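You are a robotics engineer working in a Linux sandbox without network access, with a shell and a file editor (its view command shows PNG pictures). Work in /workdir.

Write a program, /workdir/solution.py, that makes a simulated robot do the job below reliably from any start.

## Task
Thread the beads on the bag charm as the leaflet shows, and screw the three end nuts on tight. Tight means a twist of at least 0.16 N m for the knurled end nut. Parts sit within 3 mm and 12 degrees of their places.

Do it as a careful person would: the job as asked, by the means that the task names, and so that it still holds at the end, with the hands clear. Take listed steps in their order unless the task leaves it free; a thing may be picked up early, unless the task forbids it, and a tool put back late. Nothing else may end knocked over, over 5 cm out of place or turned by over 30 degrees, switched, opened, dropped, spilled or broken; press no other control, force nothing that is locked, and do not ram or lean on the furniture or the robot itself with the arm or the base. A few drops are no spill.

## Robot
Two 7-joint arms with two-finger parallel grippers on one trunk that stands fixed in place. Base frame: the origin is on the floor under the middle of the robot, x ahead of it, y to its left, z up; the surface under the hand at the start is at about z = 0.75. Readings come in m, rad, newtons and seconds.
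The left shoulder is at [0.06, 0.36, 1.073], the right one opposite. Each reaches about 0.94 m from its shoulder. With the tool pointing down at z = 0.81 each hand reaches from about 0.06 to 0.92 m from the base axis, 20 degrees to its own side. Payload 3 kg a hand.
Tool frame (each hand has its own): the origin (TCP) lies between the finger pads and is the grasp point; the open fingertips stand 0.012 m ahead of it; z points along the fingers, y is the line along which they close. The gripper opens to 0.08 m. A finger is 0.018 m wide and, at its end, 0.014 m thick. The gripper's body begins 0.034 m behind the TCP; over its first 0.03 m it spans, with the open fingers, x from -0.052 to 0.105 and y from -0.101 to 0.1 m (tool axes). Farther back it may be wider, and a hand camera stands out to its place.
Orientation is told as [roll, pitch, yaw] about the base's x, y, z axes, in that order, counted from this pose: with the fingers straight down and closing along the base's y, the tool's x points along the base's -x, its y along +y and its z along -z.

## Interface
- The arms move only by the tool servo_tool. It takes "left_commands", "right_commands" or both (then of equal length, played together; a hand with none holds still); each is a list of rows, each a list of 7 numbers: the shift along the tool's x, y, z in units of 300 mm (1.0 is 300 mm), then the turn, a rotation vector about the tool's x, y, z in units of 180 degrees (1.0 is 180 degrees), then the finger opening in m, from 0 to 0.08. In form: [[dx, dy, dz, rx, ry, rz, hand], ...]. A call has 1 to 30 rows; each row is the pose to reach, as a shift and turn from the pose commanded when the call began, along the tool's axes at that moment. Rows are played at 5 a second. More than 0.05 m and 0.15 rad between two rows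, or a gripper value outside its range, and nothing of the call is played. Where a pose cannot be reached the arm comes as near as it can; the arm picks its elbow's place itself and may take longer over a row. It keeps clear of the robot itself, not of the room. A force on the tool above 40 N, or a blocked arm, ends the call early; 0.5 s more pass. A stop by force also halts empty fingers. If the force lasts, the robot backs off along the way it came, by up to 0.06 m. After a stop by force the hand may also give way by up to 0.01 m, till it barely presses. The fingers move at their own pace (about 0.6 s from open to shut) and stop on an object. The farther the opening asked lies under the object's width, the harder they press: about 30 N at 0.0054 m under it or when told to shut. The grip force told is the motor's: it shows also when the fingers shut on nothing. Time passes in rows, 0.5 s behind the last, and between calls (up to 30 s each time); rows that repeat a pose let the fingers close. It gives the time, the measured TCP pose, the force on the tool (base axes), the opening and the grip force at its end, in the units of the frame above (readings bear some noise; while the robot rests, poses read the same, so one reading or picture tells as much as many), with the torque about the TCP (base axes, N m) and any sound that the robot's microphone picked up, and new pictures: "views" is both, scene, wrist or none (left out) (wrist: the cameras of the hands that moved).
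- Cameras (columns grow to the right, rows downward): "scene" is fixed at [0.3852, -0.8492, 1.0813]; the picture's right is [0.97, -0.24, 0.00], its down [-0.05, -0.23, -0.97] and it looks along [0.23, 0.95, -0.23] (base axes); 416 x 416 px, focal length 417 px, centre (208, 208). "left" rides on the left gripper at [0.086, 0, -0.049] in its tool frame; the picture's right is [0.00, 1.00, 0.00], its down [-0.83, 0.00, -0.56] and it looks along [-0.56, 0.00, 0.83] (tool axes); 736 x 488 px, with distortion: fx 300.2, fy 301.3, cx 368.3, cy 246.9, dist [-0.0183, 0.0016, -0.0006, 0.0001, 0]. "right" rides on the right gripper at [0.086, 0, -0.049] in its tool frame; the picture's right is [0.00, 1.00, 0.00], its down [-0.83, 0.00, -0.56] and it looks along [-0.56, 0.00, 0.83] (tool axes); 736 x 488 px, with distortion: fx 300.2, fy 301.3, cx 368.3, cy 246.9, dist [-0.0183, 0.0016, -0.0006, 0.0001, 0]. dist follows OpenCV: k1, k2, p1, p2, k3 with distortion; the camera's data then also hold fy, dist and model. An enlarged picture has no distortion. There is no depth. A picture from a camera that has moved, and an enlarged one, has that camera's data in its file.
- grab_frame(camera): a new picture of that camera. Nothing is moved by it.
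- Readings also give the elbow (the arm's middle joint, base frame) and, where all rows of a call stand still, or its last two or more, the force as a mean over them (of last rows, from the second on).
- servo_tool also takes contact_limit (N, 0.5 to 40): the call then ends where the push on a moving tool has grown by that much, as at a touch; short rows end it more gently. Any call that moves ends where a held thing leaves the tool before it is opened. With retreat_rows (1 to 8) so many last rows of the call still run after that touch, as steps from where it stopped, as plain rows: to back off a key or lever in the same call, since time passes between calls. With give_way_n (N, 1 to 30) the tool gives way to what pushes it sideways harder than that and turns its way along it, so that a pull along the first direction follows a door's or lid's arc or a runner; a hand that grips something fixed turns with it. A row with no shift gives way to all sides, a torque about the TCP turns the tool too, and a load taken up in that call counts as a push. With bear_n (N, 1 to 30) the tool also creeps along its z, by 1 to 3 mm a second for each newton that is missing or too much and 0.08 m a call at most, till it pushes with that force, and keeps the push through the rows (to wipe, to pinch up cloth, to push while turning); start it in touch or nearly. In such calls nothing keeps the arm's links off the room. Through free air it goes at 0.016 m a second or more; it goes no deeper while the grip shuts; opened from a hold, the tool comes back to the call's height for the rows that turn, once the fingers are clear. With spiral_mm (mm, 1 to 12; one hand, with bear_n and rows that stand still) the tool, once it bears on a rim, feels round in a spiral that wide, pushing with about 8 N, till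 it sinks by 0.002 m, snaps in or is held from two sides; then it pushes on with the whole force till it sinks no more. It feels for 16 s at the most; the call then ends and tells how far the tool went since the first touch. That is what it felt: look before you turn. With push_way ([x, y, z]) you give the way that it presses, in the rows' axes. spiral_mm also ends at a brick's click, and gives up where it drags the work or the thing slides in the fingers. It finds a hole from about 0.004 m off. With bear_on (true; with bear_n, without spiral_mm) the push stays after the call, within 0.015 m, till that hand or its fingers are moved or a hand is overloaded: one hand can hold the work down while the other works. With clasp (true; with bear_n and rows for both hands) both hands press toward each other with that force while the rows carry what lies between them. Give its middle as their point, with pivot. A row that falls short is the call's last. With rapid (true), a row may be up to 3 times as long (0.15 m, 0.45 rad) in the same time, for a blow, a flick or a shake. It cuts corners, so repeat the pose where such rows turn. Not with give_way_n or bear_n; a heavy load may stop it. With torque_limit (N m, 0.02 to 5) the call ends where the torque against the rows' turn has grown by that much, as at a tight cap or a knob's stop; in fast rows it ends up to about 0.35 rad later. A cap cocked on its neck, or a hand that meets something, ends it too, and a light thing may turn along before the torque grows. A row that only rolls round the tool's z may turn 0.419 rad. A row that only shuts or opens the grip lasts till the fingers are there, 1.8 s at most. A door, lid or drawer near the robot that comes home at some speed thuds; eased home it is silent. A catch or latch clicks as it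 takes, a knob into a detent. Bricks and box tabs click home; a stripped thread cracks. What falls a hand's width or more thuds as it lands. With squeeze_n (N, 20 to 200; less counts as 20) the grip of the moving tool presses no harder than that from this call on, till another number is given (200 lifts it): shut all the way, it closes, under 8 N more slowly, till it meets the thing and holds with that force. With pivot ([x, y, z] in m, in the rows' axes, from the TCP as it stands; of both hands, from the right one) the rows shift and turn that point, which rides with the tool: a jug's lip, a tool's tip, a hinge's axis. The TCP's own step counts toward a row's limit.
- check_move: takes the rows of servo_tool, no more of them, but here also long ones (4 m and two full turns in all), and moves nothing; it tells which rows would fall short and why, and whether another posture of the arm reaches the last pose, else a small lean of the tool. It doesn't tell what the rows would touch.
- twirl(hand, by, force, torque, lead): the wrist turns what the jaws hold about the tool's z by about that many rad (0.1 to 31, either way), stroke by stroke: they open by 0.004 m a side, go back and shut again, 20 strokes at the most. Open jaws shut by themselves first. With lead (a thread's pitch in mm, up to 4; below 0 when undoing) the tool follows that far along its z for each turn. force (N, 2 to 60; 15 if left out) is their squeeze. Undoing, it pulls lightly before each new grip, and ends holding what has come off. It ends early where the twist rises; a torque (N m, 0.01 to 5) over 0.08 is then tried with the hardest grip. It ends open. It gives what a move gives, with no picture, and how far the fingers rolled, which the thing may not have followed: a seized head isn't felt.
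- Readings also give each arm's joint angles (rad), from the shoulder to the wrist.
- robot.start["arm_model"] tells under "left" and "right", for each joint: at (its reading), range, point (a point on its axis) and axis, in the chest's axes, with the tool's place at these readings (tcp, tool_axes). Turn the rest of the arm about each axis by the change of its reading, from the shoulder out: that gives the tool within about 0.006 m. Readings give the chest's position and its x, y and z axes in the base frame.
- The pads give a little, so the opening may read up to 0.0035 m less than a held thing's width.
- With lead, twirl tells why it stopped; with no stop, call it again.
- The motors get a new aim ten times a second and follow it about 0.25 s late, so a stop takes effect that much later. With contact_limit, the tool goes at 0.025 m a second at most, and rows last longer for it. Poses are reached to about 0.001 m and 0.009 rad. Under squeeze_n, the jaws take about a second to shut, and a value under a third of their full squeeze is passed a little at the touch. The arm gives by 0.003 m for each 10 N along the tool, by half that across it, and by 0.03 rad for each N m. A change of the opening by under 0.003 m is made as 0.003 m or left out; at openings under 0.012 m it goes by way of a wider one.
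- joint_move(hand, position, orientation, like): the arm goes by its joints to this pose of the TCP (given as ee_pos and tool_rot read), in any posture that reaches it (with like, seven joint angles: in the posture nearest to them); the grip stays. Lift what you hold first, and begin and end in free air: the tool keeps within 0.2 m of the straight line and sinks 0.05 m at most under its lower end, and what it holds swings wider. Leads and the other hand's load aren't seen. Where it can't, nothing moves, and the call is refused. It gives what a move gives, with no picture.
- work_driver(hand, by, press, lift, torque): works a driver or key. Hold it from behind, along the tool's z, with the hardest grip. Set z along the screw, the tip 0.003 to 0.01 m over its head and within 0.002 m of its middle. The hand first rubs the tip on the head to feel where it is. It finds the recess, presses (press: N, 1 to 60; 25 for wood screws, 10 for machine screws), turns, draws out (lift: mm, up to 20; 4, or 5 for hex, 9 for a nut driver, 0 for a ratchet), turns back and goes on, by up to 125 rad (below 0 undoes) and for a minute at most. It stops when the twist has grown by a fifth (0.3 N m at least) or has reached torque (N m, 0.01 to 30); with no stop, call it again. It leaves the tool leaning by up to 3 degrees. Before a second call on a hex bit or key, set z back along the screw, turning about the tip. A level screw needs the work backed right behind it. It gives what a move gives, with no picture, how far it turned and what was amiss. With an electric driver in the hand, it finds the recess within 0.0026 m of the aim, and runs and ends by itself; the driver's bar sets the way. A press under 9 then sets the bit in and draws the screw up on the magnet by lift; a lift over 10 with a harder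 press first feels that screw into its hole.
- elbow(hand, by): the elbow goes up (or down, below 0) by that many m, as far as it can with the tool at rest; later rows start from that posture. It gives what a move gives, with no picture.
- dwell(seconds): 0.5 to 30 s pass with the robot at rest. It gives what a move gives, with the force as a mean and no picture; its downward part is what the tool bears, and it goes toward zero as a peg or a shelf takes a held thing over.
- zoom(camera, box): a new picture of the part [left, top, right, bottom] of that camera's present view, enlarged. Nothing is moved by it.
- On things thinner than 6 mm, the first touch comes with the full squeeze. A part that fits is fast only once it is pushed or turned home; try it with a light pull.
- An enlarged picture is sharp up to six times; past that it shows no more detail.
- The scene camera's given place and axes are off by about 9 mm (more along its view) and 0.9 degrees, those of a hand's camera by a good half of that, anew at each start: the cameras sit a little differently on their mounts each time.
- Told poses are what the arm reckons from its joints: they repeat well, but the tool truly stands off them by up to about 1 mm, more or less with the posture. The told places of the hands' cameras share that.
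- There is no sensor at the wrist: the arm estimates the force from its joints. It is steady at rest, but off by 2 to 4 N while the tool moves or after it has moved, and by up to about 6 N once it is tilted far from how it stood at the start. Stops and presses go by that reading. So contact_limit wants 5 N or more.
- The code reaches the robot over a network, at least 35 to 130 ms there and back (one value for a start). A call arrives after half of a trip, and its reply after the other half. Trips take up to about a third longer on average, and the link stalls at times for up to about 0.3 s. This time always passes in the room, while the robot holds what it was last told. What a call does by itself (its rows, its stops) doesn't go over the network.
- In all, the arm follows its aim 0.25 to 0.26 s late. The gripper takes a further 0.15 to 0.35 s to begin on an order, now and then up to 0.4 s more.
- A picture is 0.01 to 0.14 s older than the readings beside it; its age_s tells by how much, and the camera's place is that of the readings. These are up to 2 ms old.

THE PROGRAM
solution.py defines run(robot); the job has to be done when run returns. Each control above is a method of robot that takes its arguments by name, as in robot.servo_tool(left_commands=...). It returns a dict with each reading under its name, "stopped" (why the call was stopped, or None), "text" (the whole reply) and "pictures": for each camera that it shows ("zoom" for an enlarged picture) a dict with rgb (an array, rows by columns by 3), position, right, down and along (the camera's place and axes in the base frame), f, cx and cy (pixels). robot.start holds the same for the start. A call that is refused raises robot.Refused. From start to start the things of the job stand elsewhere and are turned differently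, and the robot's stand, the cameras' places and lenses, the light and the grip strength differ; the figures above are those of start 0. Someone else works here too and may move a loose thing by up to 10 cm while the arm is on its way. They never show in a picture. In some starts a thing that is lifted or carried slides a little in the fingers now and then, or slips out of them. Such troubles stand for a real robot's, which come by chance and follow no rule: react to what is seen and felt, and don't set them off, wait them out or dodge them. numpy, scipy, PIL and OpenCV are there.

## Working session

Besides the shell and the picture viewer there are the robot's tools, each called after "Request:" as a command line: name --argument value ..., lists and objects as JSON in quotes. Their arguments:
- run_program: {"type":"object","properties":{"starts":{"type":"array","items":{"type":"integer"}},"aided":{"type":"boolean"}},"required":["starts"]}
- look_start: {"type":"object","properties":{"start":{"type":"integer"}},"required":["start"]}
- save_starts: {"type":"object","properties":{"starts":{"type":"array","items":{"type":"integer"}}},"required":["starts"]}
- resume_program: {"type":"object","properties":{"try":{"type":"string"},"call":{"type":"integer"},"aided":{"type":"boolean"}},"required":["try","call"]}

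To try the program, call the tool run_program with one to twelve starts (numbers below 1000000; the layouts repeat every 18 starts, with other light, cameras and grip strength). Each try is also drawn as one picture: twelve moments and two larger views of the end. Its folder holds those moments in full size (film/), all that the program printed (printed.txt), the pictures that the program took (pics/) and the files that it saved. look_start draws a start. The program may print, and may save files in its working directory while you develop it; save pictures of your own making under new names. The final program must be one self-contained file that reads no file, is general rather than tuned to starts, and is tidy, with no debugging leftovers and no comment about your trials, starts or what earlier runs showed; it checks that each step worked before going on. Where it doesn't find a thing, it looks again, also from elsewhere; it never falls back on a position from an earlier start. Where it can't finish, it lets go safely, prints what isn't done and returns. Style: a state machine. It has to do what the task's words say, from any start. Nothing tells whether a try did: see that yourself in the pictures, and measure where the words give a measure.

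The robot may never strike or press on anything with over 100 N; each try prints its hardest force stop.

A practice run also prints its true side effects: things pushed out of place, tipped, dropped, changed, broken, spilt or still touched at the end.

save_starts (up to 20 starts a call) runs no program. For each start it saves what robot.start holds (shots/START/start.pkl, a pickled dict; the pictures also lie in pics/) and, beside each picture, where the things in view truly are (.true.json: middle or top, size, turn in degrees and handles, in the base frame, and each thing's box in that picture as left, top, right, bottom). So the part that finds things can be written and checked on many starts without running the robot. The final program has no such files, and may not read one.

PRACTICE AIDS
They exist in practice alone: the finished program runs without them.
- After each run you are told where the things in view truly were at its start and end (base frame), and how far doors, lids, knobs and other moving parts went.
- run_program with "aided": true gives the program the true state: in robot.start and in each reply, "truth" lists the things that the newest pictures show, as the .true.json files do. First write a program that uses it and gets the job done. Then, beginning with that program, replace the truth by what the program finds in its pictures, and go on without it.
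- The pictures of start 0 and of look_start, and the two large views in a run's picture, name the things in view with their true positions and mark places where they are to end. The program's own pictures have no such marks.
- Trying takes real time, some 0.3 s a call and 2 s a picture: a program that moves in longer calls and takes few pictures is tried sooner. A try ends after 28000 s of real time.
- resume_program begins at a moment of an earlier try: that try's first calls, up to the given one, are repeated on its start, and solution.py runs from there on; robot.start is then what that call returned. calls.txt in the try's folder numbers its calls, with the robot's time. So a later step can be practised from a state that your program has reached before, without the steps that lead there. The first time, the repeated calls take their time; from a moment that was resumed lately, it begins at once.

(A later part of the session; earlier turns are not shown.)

Request:
run_program --starts '[0,1,3,4,5,7,9,10,13,14,15,17]' --aided true

```text
start 0: the program ran to its end; ended at 568 s after 382 calls; force stops 0; side effects: charm bar tipped; picture: runs/016_start0/film.png
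truly, at the start (base frame, m): barrel bead middle [0.835, 0.161, 0.755], turned -72.0 degrees; barrel bead middle [0.752, -0.201, 0.768], turned 118.0 degrees; barrel bead middle [0.637, 0.246, 0.758], turned -179.0 degrees; barrel bead middle [0.582, -0.307, 0.768], turned 122.0 degrees; barrel bead middle [0.635, 0.041, 0.767], turned -94.0 degrees; barrel bead middle [0.65, -0.187, 0.769], turned -7.0 degrees; barrel bead middle [0.551, 0.202, 0.769], turned 172.0 degrees; barrel bead middle [0.695, -0.32, 0.767], turned -174.0 degrees; barrel bead middle [0.758, 0.096, 0.768], turned 175.0 degrees; barrel bead middle [0.544, -0.209, 0.769], turned -35.0 degrees; knurled end nut middle [0.576, 0.091, 0.769], turned 75.0 degrees; knurled end nut middle [0.521, -0.106, 0.769], turned -134.0 degrees; knurled end nut middle [0.558, -0.174, 0.769], turned 31.0 degrees; charm bar middle [0.66, -0.05, 0.817], turned -90.0 degrees; charm work board middle [0.65, -0.05, 0.779], turned -90.0 degrees; pink t-shirt middle [0.625, -0.588, 0.776], its own corners (two of the hem, then the upper outer ends) [[0.57, -0.611, 0.756], [0.596, -0.564, 0.752], [0.634, -0.621, 0.751], [0.624, -0.442, 0.757]], the middle of its top edge [0.665, -0.55, 0.752], 20% lying open
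truly, at the end (base frame, m): barrel bead middle [0.557, -0.097, 0.769], turned -31.0 degrees; barrel bead middle [0.565, -0.088, 0.77], turned 148.0 degrees; barrel bead middle [0.542, -0.123, 0.77], turned -31.0 degrees; barrel bead middle [0.588, -0.116, 0.77], turned 149.0 degrees; barrel bead middle [0.534, -0.069, 0.769], turned -33.0 degrees; barrel bead middle [0.55, -0.109, 0.771], turned -33.0 degrees; barrel bead middle [0.521, -0.091, 0.77], turned 148.0 degrees; barrel bead middle [0.594, -0.106, 0.769], turned -30.0 degrees; barrel bead middle [0.529, -0.079, 0.77], turned 147.0 degrees; barrel bead middle [0.58, -0.128, 0.77], turned -32.0 degrees; knurled end nut middle [0.576, 0.091, 0.769], turned 75.0 degrees; knurled end nut middle [0.527, -0.118, 0.769], turned -140.0 degrees; knurled end nut middle [0.571, -0.141, 0.77], turned -33.0 degrees; pink t-shirt middle [0.625, -0.588, 0.776], its own corners (two of the hem, then the upper outer ends) [[0.57, -0.611, 0.756], [0.596, -0.564, 0.752], [0.634, -0.621, 0.751], [0.624, -0.442, 0.757]], the middle of its top edge [0.665, -0.55, 0.752], 20% lying open; charm bar middle [0.564, -0.088, 0.769], turned -33.0 degrees
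Setback: the left arm falls short of its aim
Setback: the fingers came down on something
Setback: the left arm was stopped: stopped in row 17 (left hand): the arm was blocked; the commanded pose is now the measured one
Setback: 0.0878 is not a number from 0 to 0.08
Setback: 0.0878 is not a number from 0 to 0.08
Setback: 0.0878 is not a number from 0 to 0.08
Setback: 0.0878 is not a number from 0 to 0.08
Setback: 0.0878 is not a number from 0 to 0.08
Setback: 0.0878 is not a number from 0 to 0.08
Setback: 0.0878 is not a number from 0 to 0.08
Setback: the left arm was stopped: stopped in row 5 (left hand): the arm was blocked; the commanded pose is now the measured one
Not done: nut on the right pin, nut on the left pin, nut on the middle pin

start 1: the program ran to its end; ended at 913 s after 436 calls; force stops 0; side effects: none; picture: runs/016_start1/film.png
truly, at the start (base frame, m): barrel bead middle [0.793, 0.211, 0.767], turned 167.0 degrees; barrel bead middle [0.775, -0.043, 0.768], turned 48.0 degrees; barrel bead middle [0.667, 0.268, 0.769], turned 10.0 degrees; barrel bead middle [0.719, -0.028, 0.768], turned -177.0 degrees; barrel bead middle [0.832, 0.163, 0.767], turned 16.0 degrees; barrel bead middle [0.861, -0.072, 0.769], turned -131.0 degrees; barrel bead middle [0.703, 0.243, 0.769], turned -105.0 degrees; barrel bead middle [0.627, -0.173, 0.767], turned -83.0 degrees; barrel bead middle [0.74, 0.243, 0.768], turned 23.0 degrees; barrel bead middle [0.611, -0.028, 0.757], turned -15.0 degrees; knurled end nut middle [0.675, 0.105, 0.769], turned -90.0 degrees; knurled end nut middle [0.665, 0.068, 0.769], turned 37.0 degrees; knurled end nut middle [0.666, -0.054, 0.769], turned 104.0 degrees; charm bar middle [0.76, 0.05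, 0.817], turned -90.0 degrees; pink t-shirt middle [0.725, -0.488, 0.776], its own corners (two of the hem, then the upper outer ends) [[0.67, -0.511, 0.756], [0.696, -0.464, 0.752], [0.734, -0.521, 0.751], [0.724, -0.342, 0.757]], the middle of its top edge [0.765, -0.449, 0.752], 20% lying open; charm work board middle [0.75, 0.05, 0.779], turned -90.0 degrees
truly, at the end (base frame, m): barrel bead middle [0.761, 0.085, 0.815], turned 156.0 degrees; barrel bead middle [0.761, 0.015, 0.827], turned 140.0 degrees; barrel bead middle [0.759, 0.085, 0.84], turned -26.0 degrees; barrel bead middle [0.761, 0.05, 0.816], turned -71.0 degrees; barrel bead middle [0.761, 0.051, 0.827], turned -27.0 degrees; barrel bead middle [0.761, 0.05, 0.84], turned -151.0 degrees; barrel bead middle [0.761, 0.016, 0.84], turned 152.0 degrees; barrel bead middle [0.76, 0.016, 0.815], turned -95.0 degrees; barrel bead middle [0.759, 0.085, 0.827], turned 8.0 degrees; barrel bead middle [0.761, 0.05, 0.855], turned -75.0 degrees; knurled end nut middle [0.76, 0.085, 0.854], turned -79.0 degrees; knurled end nut middle [0.76, 0.05, 0.869], turned 13.0 degrees; knurled end nut middle [0.76, 0.015, 0.854], turned 178.0 degrees
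Setback: the fingers did not close on the gold part
All beads are threaded and the three end nuts are tight.

start 3: the program ran to its end; ended at 1013 s after 440 calls; force stops 0; side effects: none; picture: runs/016_start3/film.png
truly, at the start (base frame, m): barrel bead middle [0.672, 0.19, 0.767], turned 117.0 degrees; barrel bead middle [0.678, -0.197, 0.768], turned 95.0 degrees; barrel bead middle [0.752, 0.251, 0.769], turned 154.0 degrees; barrel bead middle [0.592, -0.257, 0.768], turned 15.0 degrees; barrel bead middle [0.797, 0.143, 0.757], turned 86.0 degrees; barrel bead middle [0.756, -0.219, 0.769], turned -123.0 degrees; barrel bead middle [0.635, 0.257, 0.769], turned 61.0 degrees; barrel bead middle [0.691, -0.273, 0.767], turned 41.0 degrees; barrel bead middle [0.669, 0.143, 0.768], turned -148.0 degrees; barrel bead middle [0.496, -0.103, 0.757], turned 90.0 degrees; knurled end nut middle [0.568, 0.112, 0.769], turned 12.0 degrees; knurled end nut middle [0.58, 0.0, 0.769], turned -90.0 degrees; knurled end nut middle [0.579, -0.116, 0.769], turned -42.0 degrees; charm bar middle [0.66, 0.0, 0.817], turned -90.0 degrees; charm work board middle [0.65, 0.0, 0.779], turned -90.0 degrees; pink t-shirt middle [0.625, -0.538, 0.776], its own corners (two of the hem, then the upper outer ends) [[0.57, -0.561, 0.756], [0.596, -0.514, 0.752], [0.634, -0.571, 0.751], [0.624, -0.392, 0.757]], the middle of its top edge [0.665, -0.5, 0.752], 20% lying open
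truly, at the end (base frame, m): barrel bead middle [0.66, 0.035, 0.815], turned 105.0 degrees; barrel bead middle [0.659, -0.034, 0.827], turned -131.0 degrees; barrel bead middle [0.66, 0.035, 0.84], turned 132.0 degrees; barrel bead middle [0.66, 0.035, 0.827], turned 13.0 degrees; barrel bead middle [0.661, 0.001, 0.827], turned -3.0 degrees; barrel bead middle [0.66, 0.0, 0.84], turned -126.0 degrees; barrel bead middle [0.659, -0.035, 0.84], turned 172.0 degrees; barrel bead middle [0.66, -0.034, 0.815], turned 66.0 degrees; barrel bead middle [0.66, 0.001, 0.816], turned -162.0 degrees; barrel bead middle [0.661, 0.0, 0.855], turned 23.0 degrees; knurled end nut middle [0.66, 0.035, 0.854], turned 6.0 degrees; knurled end nut middle [0.66, 0.0, 0.869], turned 23.0 degrees; knurled end nut middle [0.66, -0.035, 0.854], turned -29.0 degrees; pink t-shirt middle [0.625, -0.538, 0.776], its own corners (two of the hem, then the upper outer ends) [[0.57, -0.561, 0.756], [0.596, -0.514, 0.752], [0.634, -0.571, 0.751], [0.624, -0.392, 0.757]], the middle of its top edge [0.665, -0.5, 0.752], 20% lying open
Setback: the fingers did not close on the gold part
All beads are threaded and the three end nuts are tight.

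start 4: the program ran to its end; ended at 735 s after 463 calls; force stops 0; side effects: charm bar tipped; picture: runs/016_start4/film.png
truly, at the start (base frame, m): barrel bead middle [0.739, 0.141, 0.767], turned -161.0 degrees; barrel bead middle [0.849, -0.177, 0.758], turned -97.0 degrees; barrel bead middle [0.605, 0.158, 0.769], turned 51.0 degrees; barrel bead middle [0.655, -0.07, 0.768], turned -90.0 degrees; barrel bead middle [0.814, 0.251, 0.767], turned -149.0 degrees; barrel bead middle [0.73, -0.121, 0.769], turned 149.0 degrees; barrel bead middle [0.655, 0.075, 0.769], turned 55.0 degrees; barrel bead middle [0.698, -0.203, 0.767], turned 16.0 degrees; barrel bead middle [0.695, 0.232, 0.768], turned 28.0 degrees; barrel bead middle [0.56, -0.138, 0.757], turned -76.0 degrees; knurled end nut middle [0.642, 0.115, 0.769], turned 158.0 degrees; knurled end nut middle [0.635, 0.019, 0.769], turned 26.0 degrees; knurled end nut middle [0.628, -0.028, 0.769], turned -141.0 degrees; pink t-shirt middle [0.675, -0.488, 0.776], its own corners (two of the hem, then the upper outer ends) [[0.62, -0.511, 0.756], [0.646, -0.464, 0.752], [0.684, -0.521, 0.751], [0.674, -0.342, 0.757]], the middle of its top edge [0.715, -0.449, 0.752], 20% lying open; charm bar middle [0.71, 0.05, 0.817], turned -90.0 degrees; charm work board middle [0.7, 0.05, 0.779], turned -90.0 degrees
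truly, at the end (base frame, m): barrel bead middle [0.612, -0.095, 0.767], turned 135.0 degrees; barrel bead middle [0.702, -0.084, 0.77], turned -35.0 degrees; barrel bead middle [0.644, -0.106, 0.769], turned -147.0 degrees; barrel bead middle [0.668, -0.071, 0.774], turned -35.0 degrees; barrel bead middle [0.593, -0.195, 0.769], turned 53.0 degrees; barrel bead middle [0.64, -0.08, 0.771], turned 142.0 degrees; barrel bead middle [0.634, -0.055, 0.769], turned -138.0 degrees; barrel bead middle [0.708, -0.073, 0.769], turned 149.0 degrees; barrel bead middle [0.509, -0.053, 0.756], turned 76.0 degrees; barrel bead middle [0.694, -0.095, 0.771], turned 30.0 degrees; knurled end nut middle [0.642, 0.115, 0.769], turned 158.0 degrees; knurled end nut middle [0.616, 0.156, 0.769], turned -13.0 degrees; knurled end nut middle [0.686, -0.107, 0.773], turned -56.0 degrees; pink t-shirt middle [0.675, -0.488, 0.776], its own corners (two of the hem, then the upper outer ends) [[0.62, -0.511, 0.756], [0.646, -0.464, 0.752], [0.684, -0.521, 0.751], [0.674, -0.342, 0.757]], the middle of its top edge [0.715, -0.449, 0.752], 20% lying open
Setback: the right arm falls short of its aim
Setback: the fingers came down on something
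Setback: the tip of the right pin is not seen
Setback: the tip of the right pin is not seen
Setback: the tip of the right pin is not seen
Setback: the tip of the right pin is not seen
Setback: the tip of the right pin is not seen
Setback: the tip of the right pin is not seen
Setback: the tip of the right pin is not seen
Setback: the right arm was stopped: stopped in row 11 (right hand): the held thing left the tool; the commanded pose is now the measured one
Not done: nut on the right pin, nut on the left pin, nut on the middle pin

start 5: the program ran to its end; ended at 932 s after 448 calls; force stops 0; side effects: none; picture: runs/016_start5/film.png
truly, at the start (base frame, m): barrel bead middle [0.814, 0.138, 0.767], turned 2.0 degrees; barrel bead middle [0.78, -0.094, 0.768], turned -104.0 degrees; barrel bead middle [0.651, 0.308, 0.769], turned -64.0 degrees; barrel bead middle [0.672, -0.197, 0.768], turned -1.0 degrees; barrel bead middle [0.77, 0.242, 0.767], turned 136.0 degrees; barrel bead middle [0.782, -0.138, 0.769], turned -83.0 degrees; barrel bead middle [0.721, 0.319, 0.769], turned -66.0 degrees; barrel bead middle [0.714, -0.213, 0.767], turned -41.0 degrees; barrel bead middle [0.893, 0.152, 0.756], turned -93.0 degrees; barrel bead middle [0.635, -0.075, 0.769], turned -47.0 degrees; knurled end nut middle [0.679, 0.178, 0.769], turned -40.0 degrees; knurled end nut middle [0.68, 0.05, 0.769], turned -90.0 degrees; knurled end nut middle [0.666, -0.124, 0.769], turned -168.0 degrees; charm bar middle [0.76, 0.05, 0.817], turned -90.0 degrees; pink t-shirt middle [0.725, -0.488, 0.776], its own corners (two of the hem, then the upper outer ends) [[0.67, -0.511, 0.756], [0.696, -0.464, 0.752], [0.734, -0.521, 0.751], [0.724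, -0.342, 0.757]], the middle of its top edge [0.765, -0.449, 0.752], 20% lying open; charm work board middle [0.75, 0.05, 0.779], turned -90.0 degrees
truly, at the end (base frame, m): barrel bead middle [0.76, 0.05, 0.827], turned 84.0 degrees; barrel bead middle [0.759, 0.049, 0.816], turned -46.0 degrees; barrel bead middle [0.76, 0.05, 0.855], turned -106.0 degrees; barrel bead middle [0.76, 0.015, 0.827], turned 0.0 degrees; barrel bead middle [0.761, 0.084, 0.815], turned 131.0 degrees; barrel bead middle [0.759, 0.05, 0.84], turned -21.0 degrees; barrel bead middle [0.76, 0.084, 0.84], turned -79.0 degrees; barrel bead middle [0.76, 0.016, 0.815], turned -36.0 degrees; barrel bead middle [0.76, 0.085, 0.827], turned 35.0 degrees; barrel bead middle [0.76, 0.015, 0.84], turned -66.0 degrees; knurled end nut middle [0.76, 0.085, 0.854], turned -53.0 degrees; knurled end nut middle [0.76, 0.05, 0.869], turned -132.0 degrees; knurled end nut middle [0.76, 0.015, 0.854], turned -164.0 degrees
All beads are threaded and the three end nuts are tight.

start 7: the program ran to its end; ended at 998 s after 464 calls; force stops 0; side effects: none; picture: runs/016_start7/film.png
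truly, at the start (base frame, m): barrel bead middle [0.741, 0.251, 0.767], turned 121.0 degrees; barrel bead middle [0.854, 0.002, 0.768], turned 94.0 degrees; barrel bead middle [0.606, 0.331, 0.757], turned -89.0 degrees; barrel bead middle [0.761, -0.112, 0.768], turned 133.0 degrees; barrel bead middle [0.751, 0.347, 0.767], turned -24.0 degrees; barrel bead middle [0.837, -0.037, 0.769], turned 80.0 degrees; barrel bead middle [0.703, 0.448, 0.757], turned 171.0 degrees; barrel bead middle [0.864, -0.085, 0.767], turned -81.0 degrees; barrel bead middle [0.889, 0.358, 0.756], turned -91.0 degrees; barrel bead middle [0.622, -0.053, 0.769], turned 81.0 degrees; knurled end nut middle [0.656, 0.271, 0.769], turned 38.0 degrees; knurled end nut middle [0.645, 0.145, 0.769], turned 123.0 degrees; knurled end nut middle [0.663, 0.078, 0.769], turned -136.0 degrees; pink t-shirt middle [0.725, -0.388, 0.776], its own corners (two of the hem, then the upper outer ends) [[0.67, -0.411, 0.756], [0.696, -0.364, 0.752], [0.734, -0.421, 0.751], [0.724, -0.242, 0.757]], the middle of its top edge [0.765, -0.349, 0.752], 20% lying open; charm bar middle [0.76, 0.15, 0.817], turned -90.0 degrees; charm work board middle [0.75, 0.15, 0.779], turned -90.0 degrees
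truly, at the end (base frame, m): barrel bead middle [0.761, 0.151, 0.827], turned -13.0 degrees; barrel bead middle [0.761, 0.151, 0.816], turned 110.0 degrees; barrel bead middle [0.76, 0.116, 0.84], turned -135.0 degrees; barrel bead middle [0.76, 0.116, 0.827], turned 150.0 degrees; barrel bead middle [0.761, 0.186, 0.815], turned -7.0 degrees; barrel bead middle [0.76, 0.151, 0.84], turned 65.0 degrees; barrel bead middle [0.76, 0.186, 0.84], turned -23.0 degrees; barrel bead middle [0.761, 0.116, 0.815], turned -74.0 degrees; barrel bead middle [0.759, 0.186, 0.827], turned -152.0 degrees; barrel bead middle [0.761, 0.151, 0.855], turned 78.0 degrees; knurled end nut middle [0.76, 0.185, 0.854], turned 22.0 degrees; knurled end nut middle [0.76, 0.15, 0.869], turned 116.0 degrees; knurled end nut middle [0.76, 0.115, 0.854], turned -166.0 degrees; pink t-shirt middle [0.725, -0.388, 0.776], its own corners (two of the hem, then the upper outer ends) [[0.67, -0.411, 0.756], [0.696, -0.364, 0.752], [0.734, -0.421, 0.751], [0.724, -0.242, 0.757]], the middle of its top edge [0.765, -0.349, 0.752], 20% lying open
All beads are threaded and the three end nuts are tight.

start 9: the program ran to its end; ended at 1073 s after 566 calls; force stops 0; side effects: charm bar tipped; picture: runs/016_start9/film.png
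truly, at the start (base frame, m): barrel bead middle [0.793, 0.246, 0.767], turned 6.0 degrees; barrel bead middle [0.871, -0.127, 0.768], turned 84.0 degrees; barrel bead middle [0.705, 0.377, 0.769], turned 114.0 degrees; barrel bead middle [0.734, -0.19, 0.756], turned 147.0 degrees; barrel bead middle [0.869, 0.316, 0.767], turned -23.0 degrees; barrel bead middle [0.87, -0.084, 0.769], turned -26.0 degrees; barrel bead middle [0.69, 0.325, 0.769], turned -173.0 degrees; barrel bead middle [0.711, -0.035, 0.767], turned 176.0 degrees; barrel bead middle [0.831, 0.308, 0.768], turned -131.0 degrees; barrel bead middle [0.599, -0.019, 0.758], turned 77.0 degrees; knurled end nut middle [0.658, 0.201, 0.769], turned -108.0 degrees; knurled end nut middle [0.68, 0.1, 0.769], turned -90.0 degrees; knurled end nut middle [0.675, 0.045, 0.769], turned -90.0 degrees; pink t-shirt middle [0.725, -0.438, 0.776], its own corners (two of the hem, then the upper outer ends) [[0.67, -0.461, 0.756], [0.695, -0.414, 0.752], [0.734, -0.472, 0.751], [0.723, -0.292, 0.757]], the middle of its top edge [0.764, -0.4, 0.752], 20% lying open; charm bar middle [0.76, 0.1, 0.817], turned -90.0 degrees
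truly, at the end (base frame, m): barrel bead middle [0.641, 0.07, 0.771], turned 158.0 degrees; barrel bead middle [0.637, 0.059, 0.771], turned 158.0 degrees; barrel bead middle [0.632, 0.047, 0.771], turned -22.0 degrees; barrel bead middle [0.702, 0.033, 0.77], turned 159.0 degrees; barrel bead middle [0.669, 0.044, 0.77], turned -21.0 degrees; barrel bead middle [0.664, 0.032, 0.771], turned -20.0 degrees; barrel bead middle [0.698, 0.021, 0.771], turned 160.0 degrees; barrel bead middle [0.706, 0.044, 0.77], turned 159.0 degrees; barrel bead middle [0.673, 0.056, 0.77], turned -22.0 degrees; barrel bead middle [0.658, 0.018, 0.77], turned -21.0 degrees; knurled end nut middle [0.627, 0.034, 0.771], turned -22.0 degrees; knurled end nut middle [0.653, 0.003, 0.771], turned 158.0 degrees; knurled end nut middle [0.693, 0.008, 0.771], turned 161.0 degrees; pink t-shirt middle [0.725, -0.438, 0.776], its own corners (two of the hem, then the upper outer ends) [[0.67, -0.461, 0.756], [0.695, -0.414, 0.752], [0.734, -0.472, 0.751], [0.723, -0.292, 0.757]], the middle of its top edge [0.764, -0.4, 0.752], 20% lying open
Setback: the left arm falls short of its aim
Setback: the left arm was stopped: stopped in row 10 (left hand): the held thing left the tool; the commanded pose is now the measured one
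No nut part that can be taken was found.
Not done: nut on the middle pin

start 10: the program ran to its end; ended at 1199 s after 649 calls; force stops 1, the hardest at 55 N; side effects: charm bar tipped; picture: runs/016_start10/film.png
truly, at the start (base frame, m): barrel bead middle [0.744, 0.191, 0.767], turned -117.0 degrees; barrel bead middle [0.776, -0.126, 0.768], turned -103.0 degrees; barrel bead middle [0.826, 0.345, 0.769], turned -29.0 degrees; barrel bead middle [0.806, -0.167, 0.768], turned -86.0 degrees; barrel bead middle [0.895, 0.274, 0.755], turned 75.0 degrees; barrel bead middle [0.813, 0.019, 0.769], turned 84.0 degrees; barrel bead middle [0.78, 0.354, 0.769], turned 172.0 degrees; barrel bead middle [0.684, -0.213, 0.755], turned -155.0 degrees; barrel bead middle [0.876, 0.195, 0.768], turned 85.0 degrees; barrel bead middle [0.6, 0.018, 0.758], turned 90.0 degrees; knurled end nut middle [0.704, 0.158, 0.769], turned -176.0 degrees; knurled end nut middle [0.68, 0.1, 0.769], turned -90.0 degrees; knurled end nut middle [0.675, 0.045, 0.769], turned -90.0 degrees; charm bar middle [0.76, 0.1, 0.817], turned -90.0 degrees; pink t-shirt middle [0.725, -0.438, 0.776], its own corners (two of the hem, then the upper outer ends) [[0.67, -0.461, 0.756], [0.696, -0.414, 0.752], [0.734, -0.471, 0.751], [0.724, -0.292, 0.757]], the middle of its top edge [0.765, -0.399, 0.752], 20% lying open
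truly, at the end (base frame, m): barrel bead middle [0.596, -0.019, 0.759], turned 22.0 degrees; barrel bead middle [0.661, -0.002, 0.78], turned 25.0 degrees; barrel bead middle [0.666, -0.014, 0.78], turned 26.0 degrees; barrel bead middle [0.599, -0.03, 0.76], turned 25.0 degrees; barrel bead middle [0.632, -0.019, 0.769], turned 24.0 degrees; barrel bead middle [0.638, -0.031, 0.771], turned 24.0 degrees; barrel bead middle [0.605, -0.042, 0.759], turned -153.0 degrees; barrel bead middle [0.656, 0.008, 0.779], turned 24.0 degrees; barrel bead middle [0.627, -0.008, 0.77], turned -156.0 degrees; barrel bead middle [0.643, -0.045, 0.77], turned -156.0 degrees; knurled end nut middle [0.611, -0.055, 0.76], turned -170.0 degrees; knurled end nut middle [0.649, -0.058, 0.77], turned -155.0 degrees; knurled end nut middle [0.672, -0.027, 0.78], turned 23.0 degrees; pink t-shirt middle [0.725, -0.438, 0.776], its own corners (two of the hem, then the upper outer ends) [[0.67, -0.461, 0.756], [0.696, -0.414, 0.752], [0.734, -0.471, 0.751], [0.724, -0.292, 0.757]], the middle of its top edge [0.765, -0.399, 0.752], 20% lying open
Setback: the left arm was stopped: stopped in row 8 (left hand): the held thing left the tool; the commanded pose is now the measured one
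Setback: the left arm falls short of its aim
Setback: the left arm was stopped: stopped in row 8 (left hand): the force on the tool passed its limit at 55 N (the readings are from after the stop); the commanded pose is now the measured one
Setback: the left arm was stopped: stopped in row 5 (left hand): the held thing left the tool; the commanded pose is now the measured one
Setback: the nut part has slipped out
Setback: the left arm was stopped: stopped in row 13 (left hand): the held thing left the tool; the commanded pose is now the measured one
Setback: the fingers did not close on the nut part
Setback: the fingers did not close on the nut part
No nut part that can be taken was found.
Not done: nut on the middle pin

start 13: the program ran to its end; ended at 895 s after 400 calls; force stops 0; side effects: none; picture: runs/016_start13/film.png
truly, at the start (base frame, m): barrel bead middle [0.715, 0.228, 0.767], turned 95.0 degrees; barrel bead middle [0.777, -0.097, 0.768], turned 163.0 degrees; barrel bead middle [0.535, 0.228, 0.769], turned -164.0 degrees; barrel bead middle [0.6, -0.181, 0.768], turned -3.0 degrees; barrel bead middle [0.662, 0.17, 0.767], turned 113.0 degrees; barrel bead middle [0.643, -0.074, 0.769], turned 162.0 degrees; barrel bead middle [0.718, 0.346, 0.758], turned -178.0 degrees; barrel bead middle [0.682, -0.19, 0.767], turned -149.0 degrees; barrel bead middle [0.665, 0.218, 0.768], turned 180.0 degrees; barrel bead middle [0.554, -0.062, 0.769], turned 140.0 degrees; knurled end nut middle [0.556, 0.194, 0.769], turned 150.0 degrees; knurled end nut middle [0.576, 0.082, 0.769], turned 141.0 degrees; knurled end nut middle [0.566, -0.121, 0.769], turned 105.0 degrees; pink t-shirt middle [0.625, -0.488, 0.776], its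 own corners (two of the hem, then the upper outer ends) [[0.57, -0.511, 0.756], [0.596, -0.464, 0.752], [0.634, -0.521, 0.751], [0.624, -0.342, 0.757]], the middle of its top edge [0.665, -0.45, 0.752], 20% lying open; charm bar middle [0.66, 0.05, 0.817], turned -90.0 degrees; charm work board middle [0.65, 0.05, 0.779], turned -90.0 degrees
truly, at the end (base frame, m): barrel bead middle [0.66, 0.051, 0.827], turned 80.0 degrees; barrel bead middle [0.661, 0.086, 0.827], turned -160.0 degrees; barrel bead middle [0.661, 0.086, 0.84], turned -176.0 degrees; barrel bead middle [0.659, 0.016, 0.827], turned 73.0 degrees; barrel bead middle [0.661, 0.086, 0.815], turned 124.0 degrees; barrel bead middle [0.66, 0.051, 0.84], turned 150.0 degrees; barrel bead middle [0.66, 0.051, 0.855], turned 148.0 degrees; barrel bead middle [0.661, 0.015, 0.815], turned -142.0 degrees; barrel bead middle [0.659, 0.05, 0.816], turned 148.0 degrees; barrel bead middle [0.659, 0.016, 0.84], turned 81.0 degrees; knurled end nut middle [0.66, 0.086, 0.854], turned 147.0 degrees; knurled end nut middle [0.66, 0.051, 0.869], turned 116.0 degrees; knurled end nut middle [0.66, 0.016, 0.858], turned 35.0 degrees; pink t-shirt middle [0.625, -0.488, 0.776], its own corners (two of the hem, then the upper outer ends) [[0.57, -0.511, 0.756], [0.596, -0.464, 0.752], [0.634, -0.521, 0.751], [0.624, -0.342, 0.757]], the middle of its top edge [0.665, -0.45, 0.752], 20% lying open
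Setback: the nut has left the pin
All beads are threaded and the three end nuts are tight.

start 14: the program ran to its end; ended at 589 s after 398 calls; force stops 0; side effects: charm bar tipped; picture: runs/016_start14/film.png
truly, at the start (base frame, m): barrel bead middle [0.841, 0.1, 0.767], turned -155.0 degrees; barrel bead middle [0.833, -0.089, 0.768], turned -8.0 degrees; barrel bead middle [0.592, 0.1, 0.758], turned -76.0 degrees; barrel bead middle [0.622, -0.23, 0.768], turned -66.0 degrees; barrel bead middle [0.85, 0.136, 0.767], turned 158.0 degrees; barrel bead middle [0.756, -0.213, 0.769], turned -90.0 degrees; barrel bead middle [0.711, 0.29, 0.757], turned -96.0 degrees; barrel bead middle [0.689, -0.221, 0.767], turned 21.0 degrees; barrel bead middle [0.754, 0.146, 0.768], turned -39.0 degrees; barrel bead middle [0.647, -0.093, 0.769], turned -56.0 degrees; knurled end nut middle [0.686, 0.137, 0.769], turned 146.0 degrees; knurled end nut middle [0.68, 0.0, 0.769], turned -90.0 degrees; knurled end nut middle [0.695, -0.107, 0.769], turned 35.0 degrees
truly, at the end (base frame, m): barrel bead middle [0.641, -0.096, 0.769], turned -30.0 degrees; barrel bead middle [0.646, -0.086, 0.77], turned 149.0 degrees; barrel bead middle [0.624, -0.122, 0.77], turned -31.0 degrees; barrel bead middle [0.671, -0.113, 0.771], turned -31.0 degrees; barrel bead middle [0.615, -0.068, 0.768], turned -25.0 degrees; barrel bead middle [0.634, -0.107, 0.771], turned -30.0 degrees; barrel bead middle [0.602, -0.091, 0.769], turned -32.0 degrees; barrel bead middle [0.676, -0.103, 0.769], turned 149.0 degrees; barrel bead middle [0.609, -0.079, 0.768], turned -20.0 degrees; barrel bead middle [0.661, -0.126, 0.77], turned -31.0 degrees; knurled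 end nut middle [0.686, 0.137, 0.769], turned 146.0 degrees; knurled end nut middle [0.694, 0.023, 0.769], turned -99.0 degrees; knurled end nut middle [0.655, -0.139, 0.771], turned 94.0 degrees
Setback: the right arm falls short of its aim
Setback: the right arm was stopped: stopped in row 9 (right hand): the held thing left the tool; the commanded pose is now the measured one
Setback: the left arm was stopped: stopped in row 12 (left hand): the arm was blocked; the commanded pose is now the measured one
Setback: 0.0879 is not a number from 0 to 0.08
Setback: 0.0879 is not a number from 0 to 0.08
Setback: 0.0879 is not a number from 0 to 0.08
Setback: 0.0879 is not a number from 0 to 0.08
Setback: 0.0879 is not a number from 0 to 0.08
Setback: 0.0879 is not a number from 0 to 0.08
Setback: 0.0879 is not a number from 0 to 0.08
Setback: the left arm was stopped: stopped in row 2 (left hand): the arm was blocked (forearm on something outside); the commanded pose is now the measured one
Not done: nut on the right pin, nut on the left pin, nut on the middle pin

start 15: the program ran to its end; ended at 1019 s after 497 calls; force stops 0; side effects: none; picture: runs/016_start15/film.png
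truly, at the start (base frame, m): barrel bead middle [0.851, 0.201, 0.767], turned 169.0 degrees; barrel bead middle [0.755, -0.22, 0.768], turned 93.0 degrees; barrel bead middle [0.634, 0.234, 0.769], turned -176.0 degrees; barrel bead middle [0.849, -0.249, 0.768], turned -79.0 degrees; barrel bead middle [0.889, 0.088, 0.755], turned 14.0 degrees; barrel bead middle [0.839, -0.208, 0.769], turned -54.0 degrees; barrel bead middle [0.809, 0.236, 0.769], turned 128.0 degrees; barrel bead middle [0.612, -0.21, 0.755], turned -140.0 degrees; barrel bead middle [0.745, 0.157, 0.768], turned 111.0 degrees; barrel bead middle [0.639, -0.144, 0.769], turned -33.0 degrees; knurled end nut middle [0.71, 0.047, 0.769], turned -86.0 degrees; knurled end nut middle [0.68, 0.0, 0.769], turned -90.0 degrees; knurled end nut middle [0.665, -0.082, 0.769], turned 93.0 degrees; charm bar middle [0.76, 0.0, 0.817], turned -90.0 degrees; charm work board middle [0.75, 0.0, 0.779], turned -90.0 degrees
truly, at the end (base frame, m): barrel bead middle [0.76, 0.034, 0.815], turned 78.0 degrees; barrel bead middle [0.761, -0.034, 0.827], turned 98.0 degrees; barrel bead middle [0.76, 0.0, 0.855], turned -161.0 degrees; barrel bead middle [0.76, 0.035, 0.827], turned -148.0 degrees; barrel bead middle [0.759, 0.0, 0.827], turned 144.0 degrees; barrel bead middle [0.76, 0.001, 0.84], turned -48.0 degrees; barrel bead middle [0.76, 0.036, 0.84], turned 26.0 degrees; barrel bead middle [0.759, -0.035, 0.815], turned -92.0 degrees; barrel bead middle [0.759, 0.0, 0.816], turned 110.0 degrees; barrel bead middle [0.761, -0.035, 0.84], turned -32.0 degrees; knurled end nut middle [0.76, 0.035, 0.854], turned -123.0 degrees; knurled end nut middle [0.76, 0.0, 0.869], turned -125.0 degrees;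 knurled end nut middle [0.76, -0.035, 0.854], turned 164.0 degrees
All beads are threaded and the three end nuts are tight.

start 17: the program ran to its end; ended at 827 s after 389 calls; force stops 0; side effects: none; picture: runs/016_start17/film.png
truly, at the start (base frame, m): barrel bead middle [0.791, 0.239, 0.755], turned -102.0 degrees; barrel bead middle [0.795, -0.11, 0.758], turned -94.0 degrees; barrel bead middle [0.585, 0.208, 0.769], turned 96.0 degrees; barrel bead middle [0.642, -0.197, 0.756], turned 39.0 degrees; barrel bead middle [0.683, 0.212, 0.767], turned 66.0 degrees; barrel bead middle [0.7, -0.07, 0.769], turned -45.0 degrees; barrel bead middle [0.576, 0.358, 0.769], turned -49.0 degrees; barrel bead middle [0.603, -0.106, 0.767], turned 114.0 degrees; barrel bead middle [0.627, 0.235, 0.768], turned 129.0 degrees; barrel bead middle [0.529, -0.104, 0.769], turned 25.0 degrees; knurled end nut middle [0.564, 0.262, 0.769], turned 118.0 degrees; knurled end nut middle [0.575, 0.116, 0.769], turned 6.0 degrees; knurled end nut middle [0.586, -0.039, 0.769], turned -134.0 degrees; charm bar middle [0.66, 0.1, 0.817], turned -90.0 degrees; charm work board middle [0.65, 0.1, 0.779], turned -90.0 degrees; pink t-shirt middle [0.625, -0.438, 0.776], its own corners (two of the hem, then the upper outer ends) [[0.57, -0.461, 0.756], [0.596, -0.414, 0.752], [0.634, -0.471, 0.751], [0.624, -0.292, 0.757]], the middle of its top edge [0.665, -0.4, 0.752], 20% lying open
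truly, at the end (base frame, m): barrel bead middle [0.66, 0.101, 0.827], turned -174.0 degrees; barrel bead middle [0.66, 0.136, 0.827], turned -77.0 degrees; barrel bead middle [0.66, 0.066, 0.84], turned 89.0 degrees; barrel bead middle [0.66, 0.066, 0.827], turned -3.0 degrees; barrel bead middle [0.66, 0.135, 0.815], turned 76.0 degrees; barrel bead middle [0.66, 0.101, 0.84], turned -62.0 degrees; barrel bead middle [0.66, 0.136, 0.84], turned -94.0 degrees; barrel bead middle [0.66, 0.065, 0.815], turned 139.0 degrees; barrel bead middle [0.66, 0.1, 0.816], turned 132.0 degrees; barrel bead middle [0.66, 0.101, 0.855], turned 66.0 degrees; knurled end nut middle [0.66, 0.136, 0.854], turned 110.0 degrees; knurled end nut middle [0.66, 0.101, 0.869], turned -20.0 degrees; knurled end nut middle [0.66, 0.066, 0.854], turned -63.0 degrees; pink t-shirt middle [0.625, -0.438, 0.776], its own corners (two of the hem, then the upper outer ends) [[0.57, -0.461, 0.756], [0.596, -0.414, 0.752], [0.634, -0.471, 0.751], [0.624, -0.292, 0.757]], the middle of its top edge [0.665, -0.4, 0.752], 20% lying open
All beads are threaded and the three end nuts are tight.
```

```bash
cd /workdir; ls; ls runs | tail -15; wc -l dev/sol.py dev/hook.py
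```

```text
dev
pics
runs
shots
solution.py
start0
014_start12
015_start12
015_start6
016_start0
016_start1
016_start10
016_start13
016_start14
016_start15
016_start17
016_start3
016_start4
016_start5
016_start7
016_start9
 1236 dev/sol.py
   98 dev/hook.py
 1334 total
```

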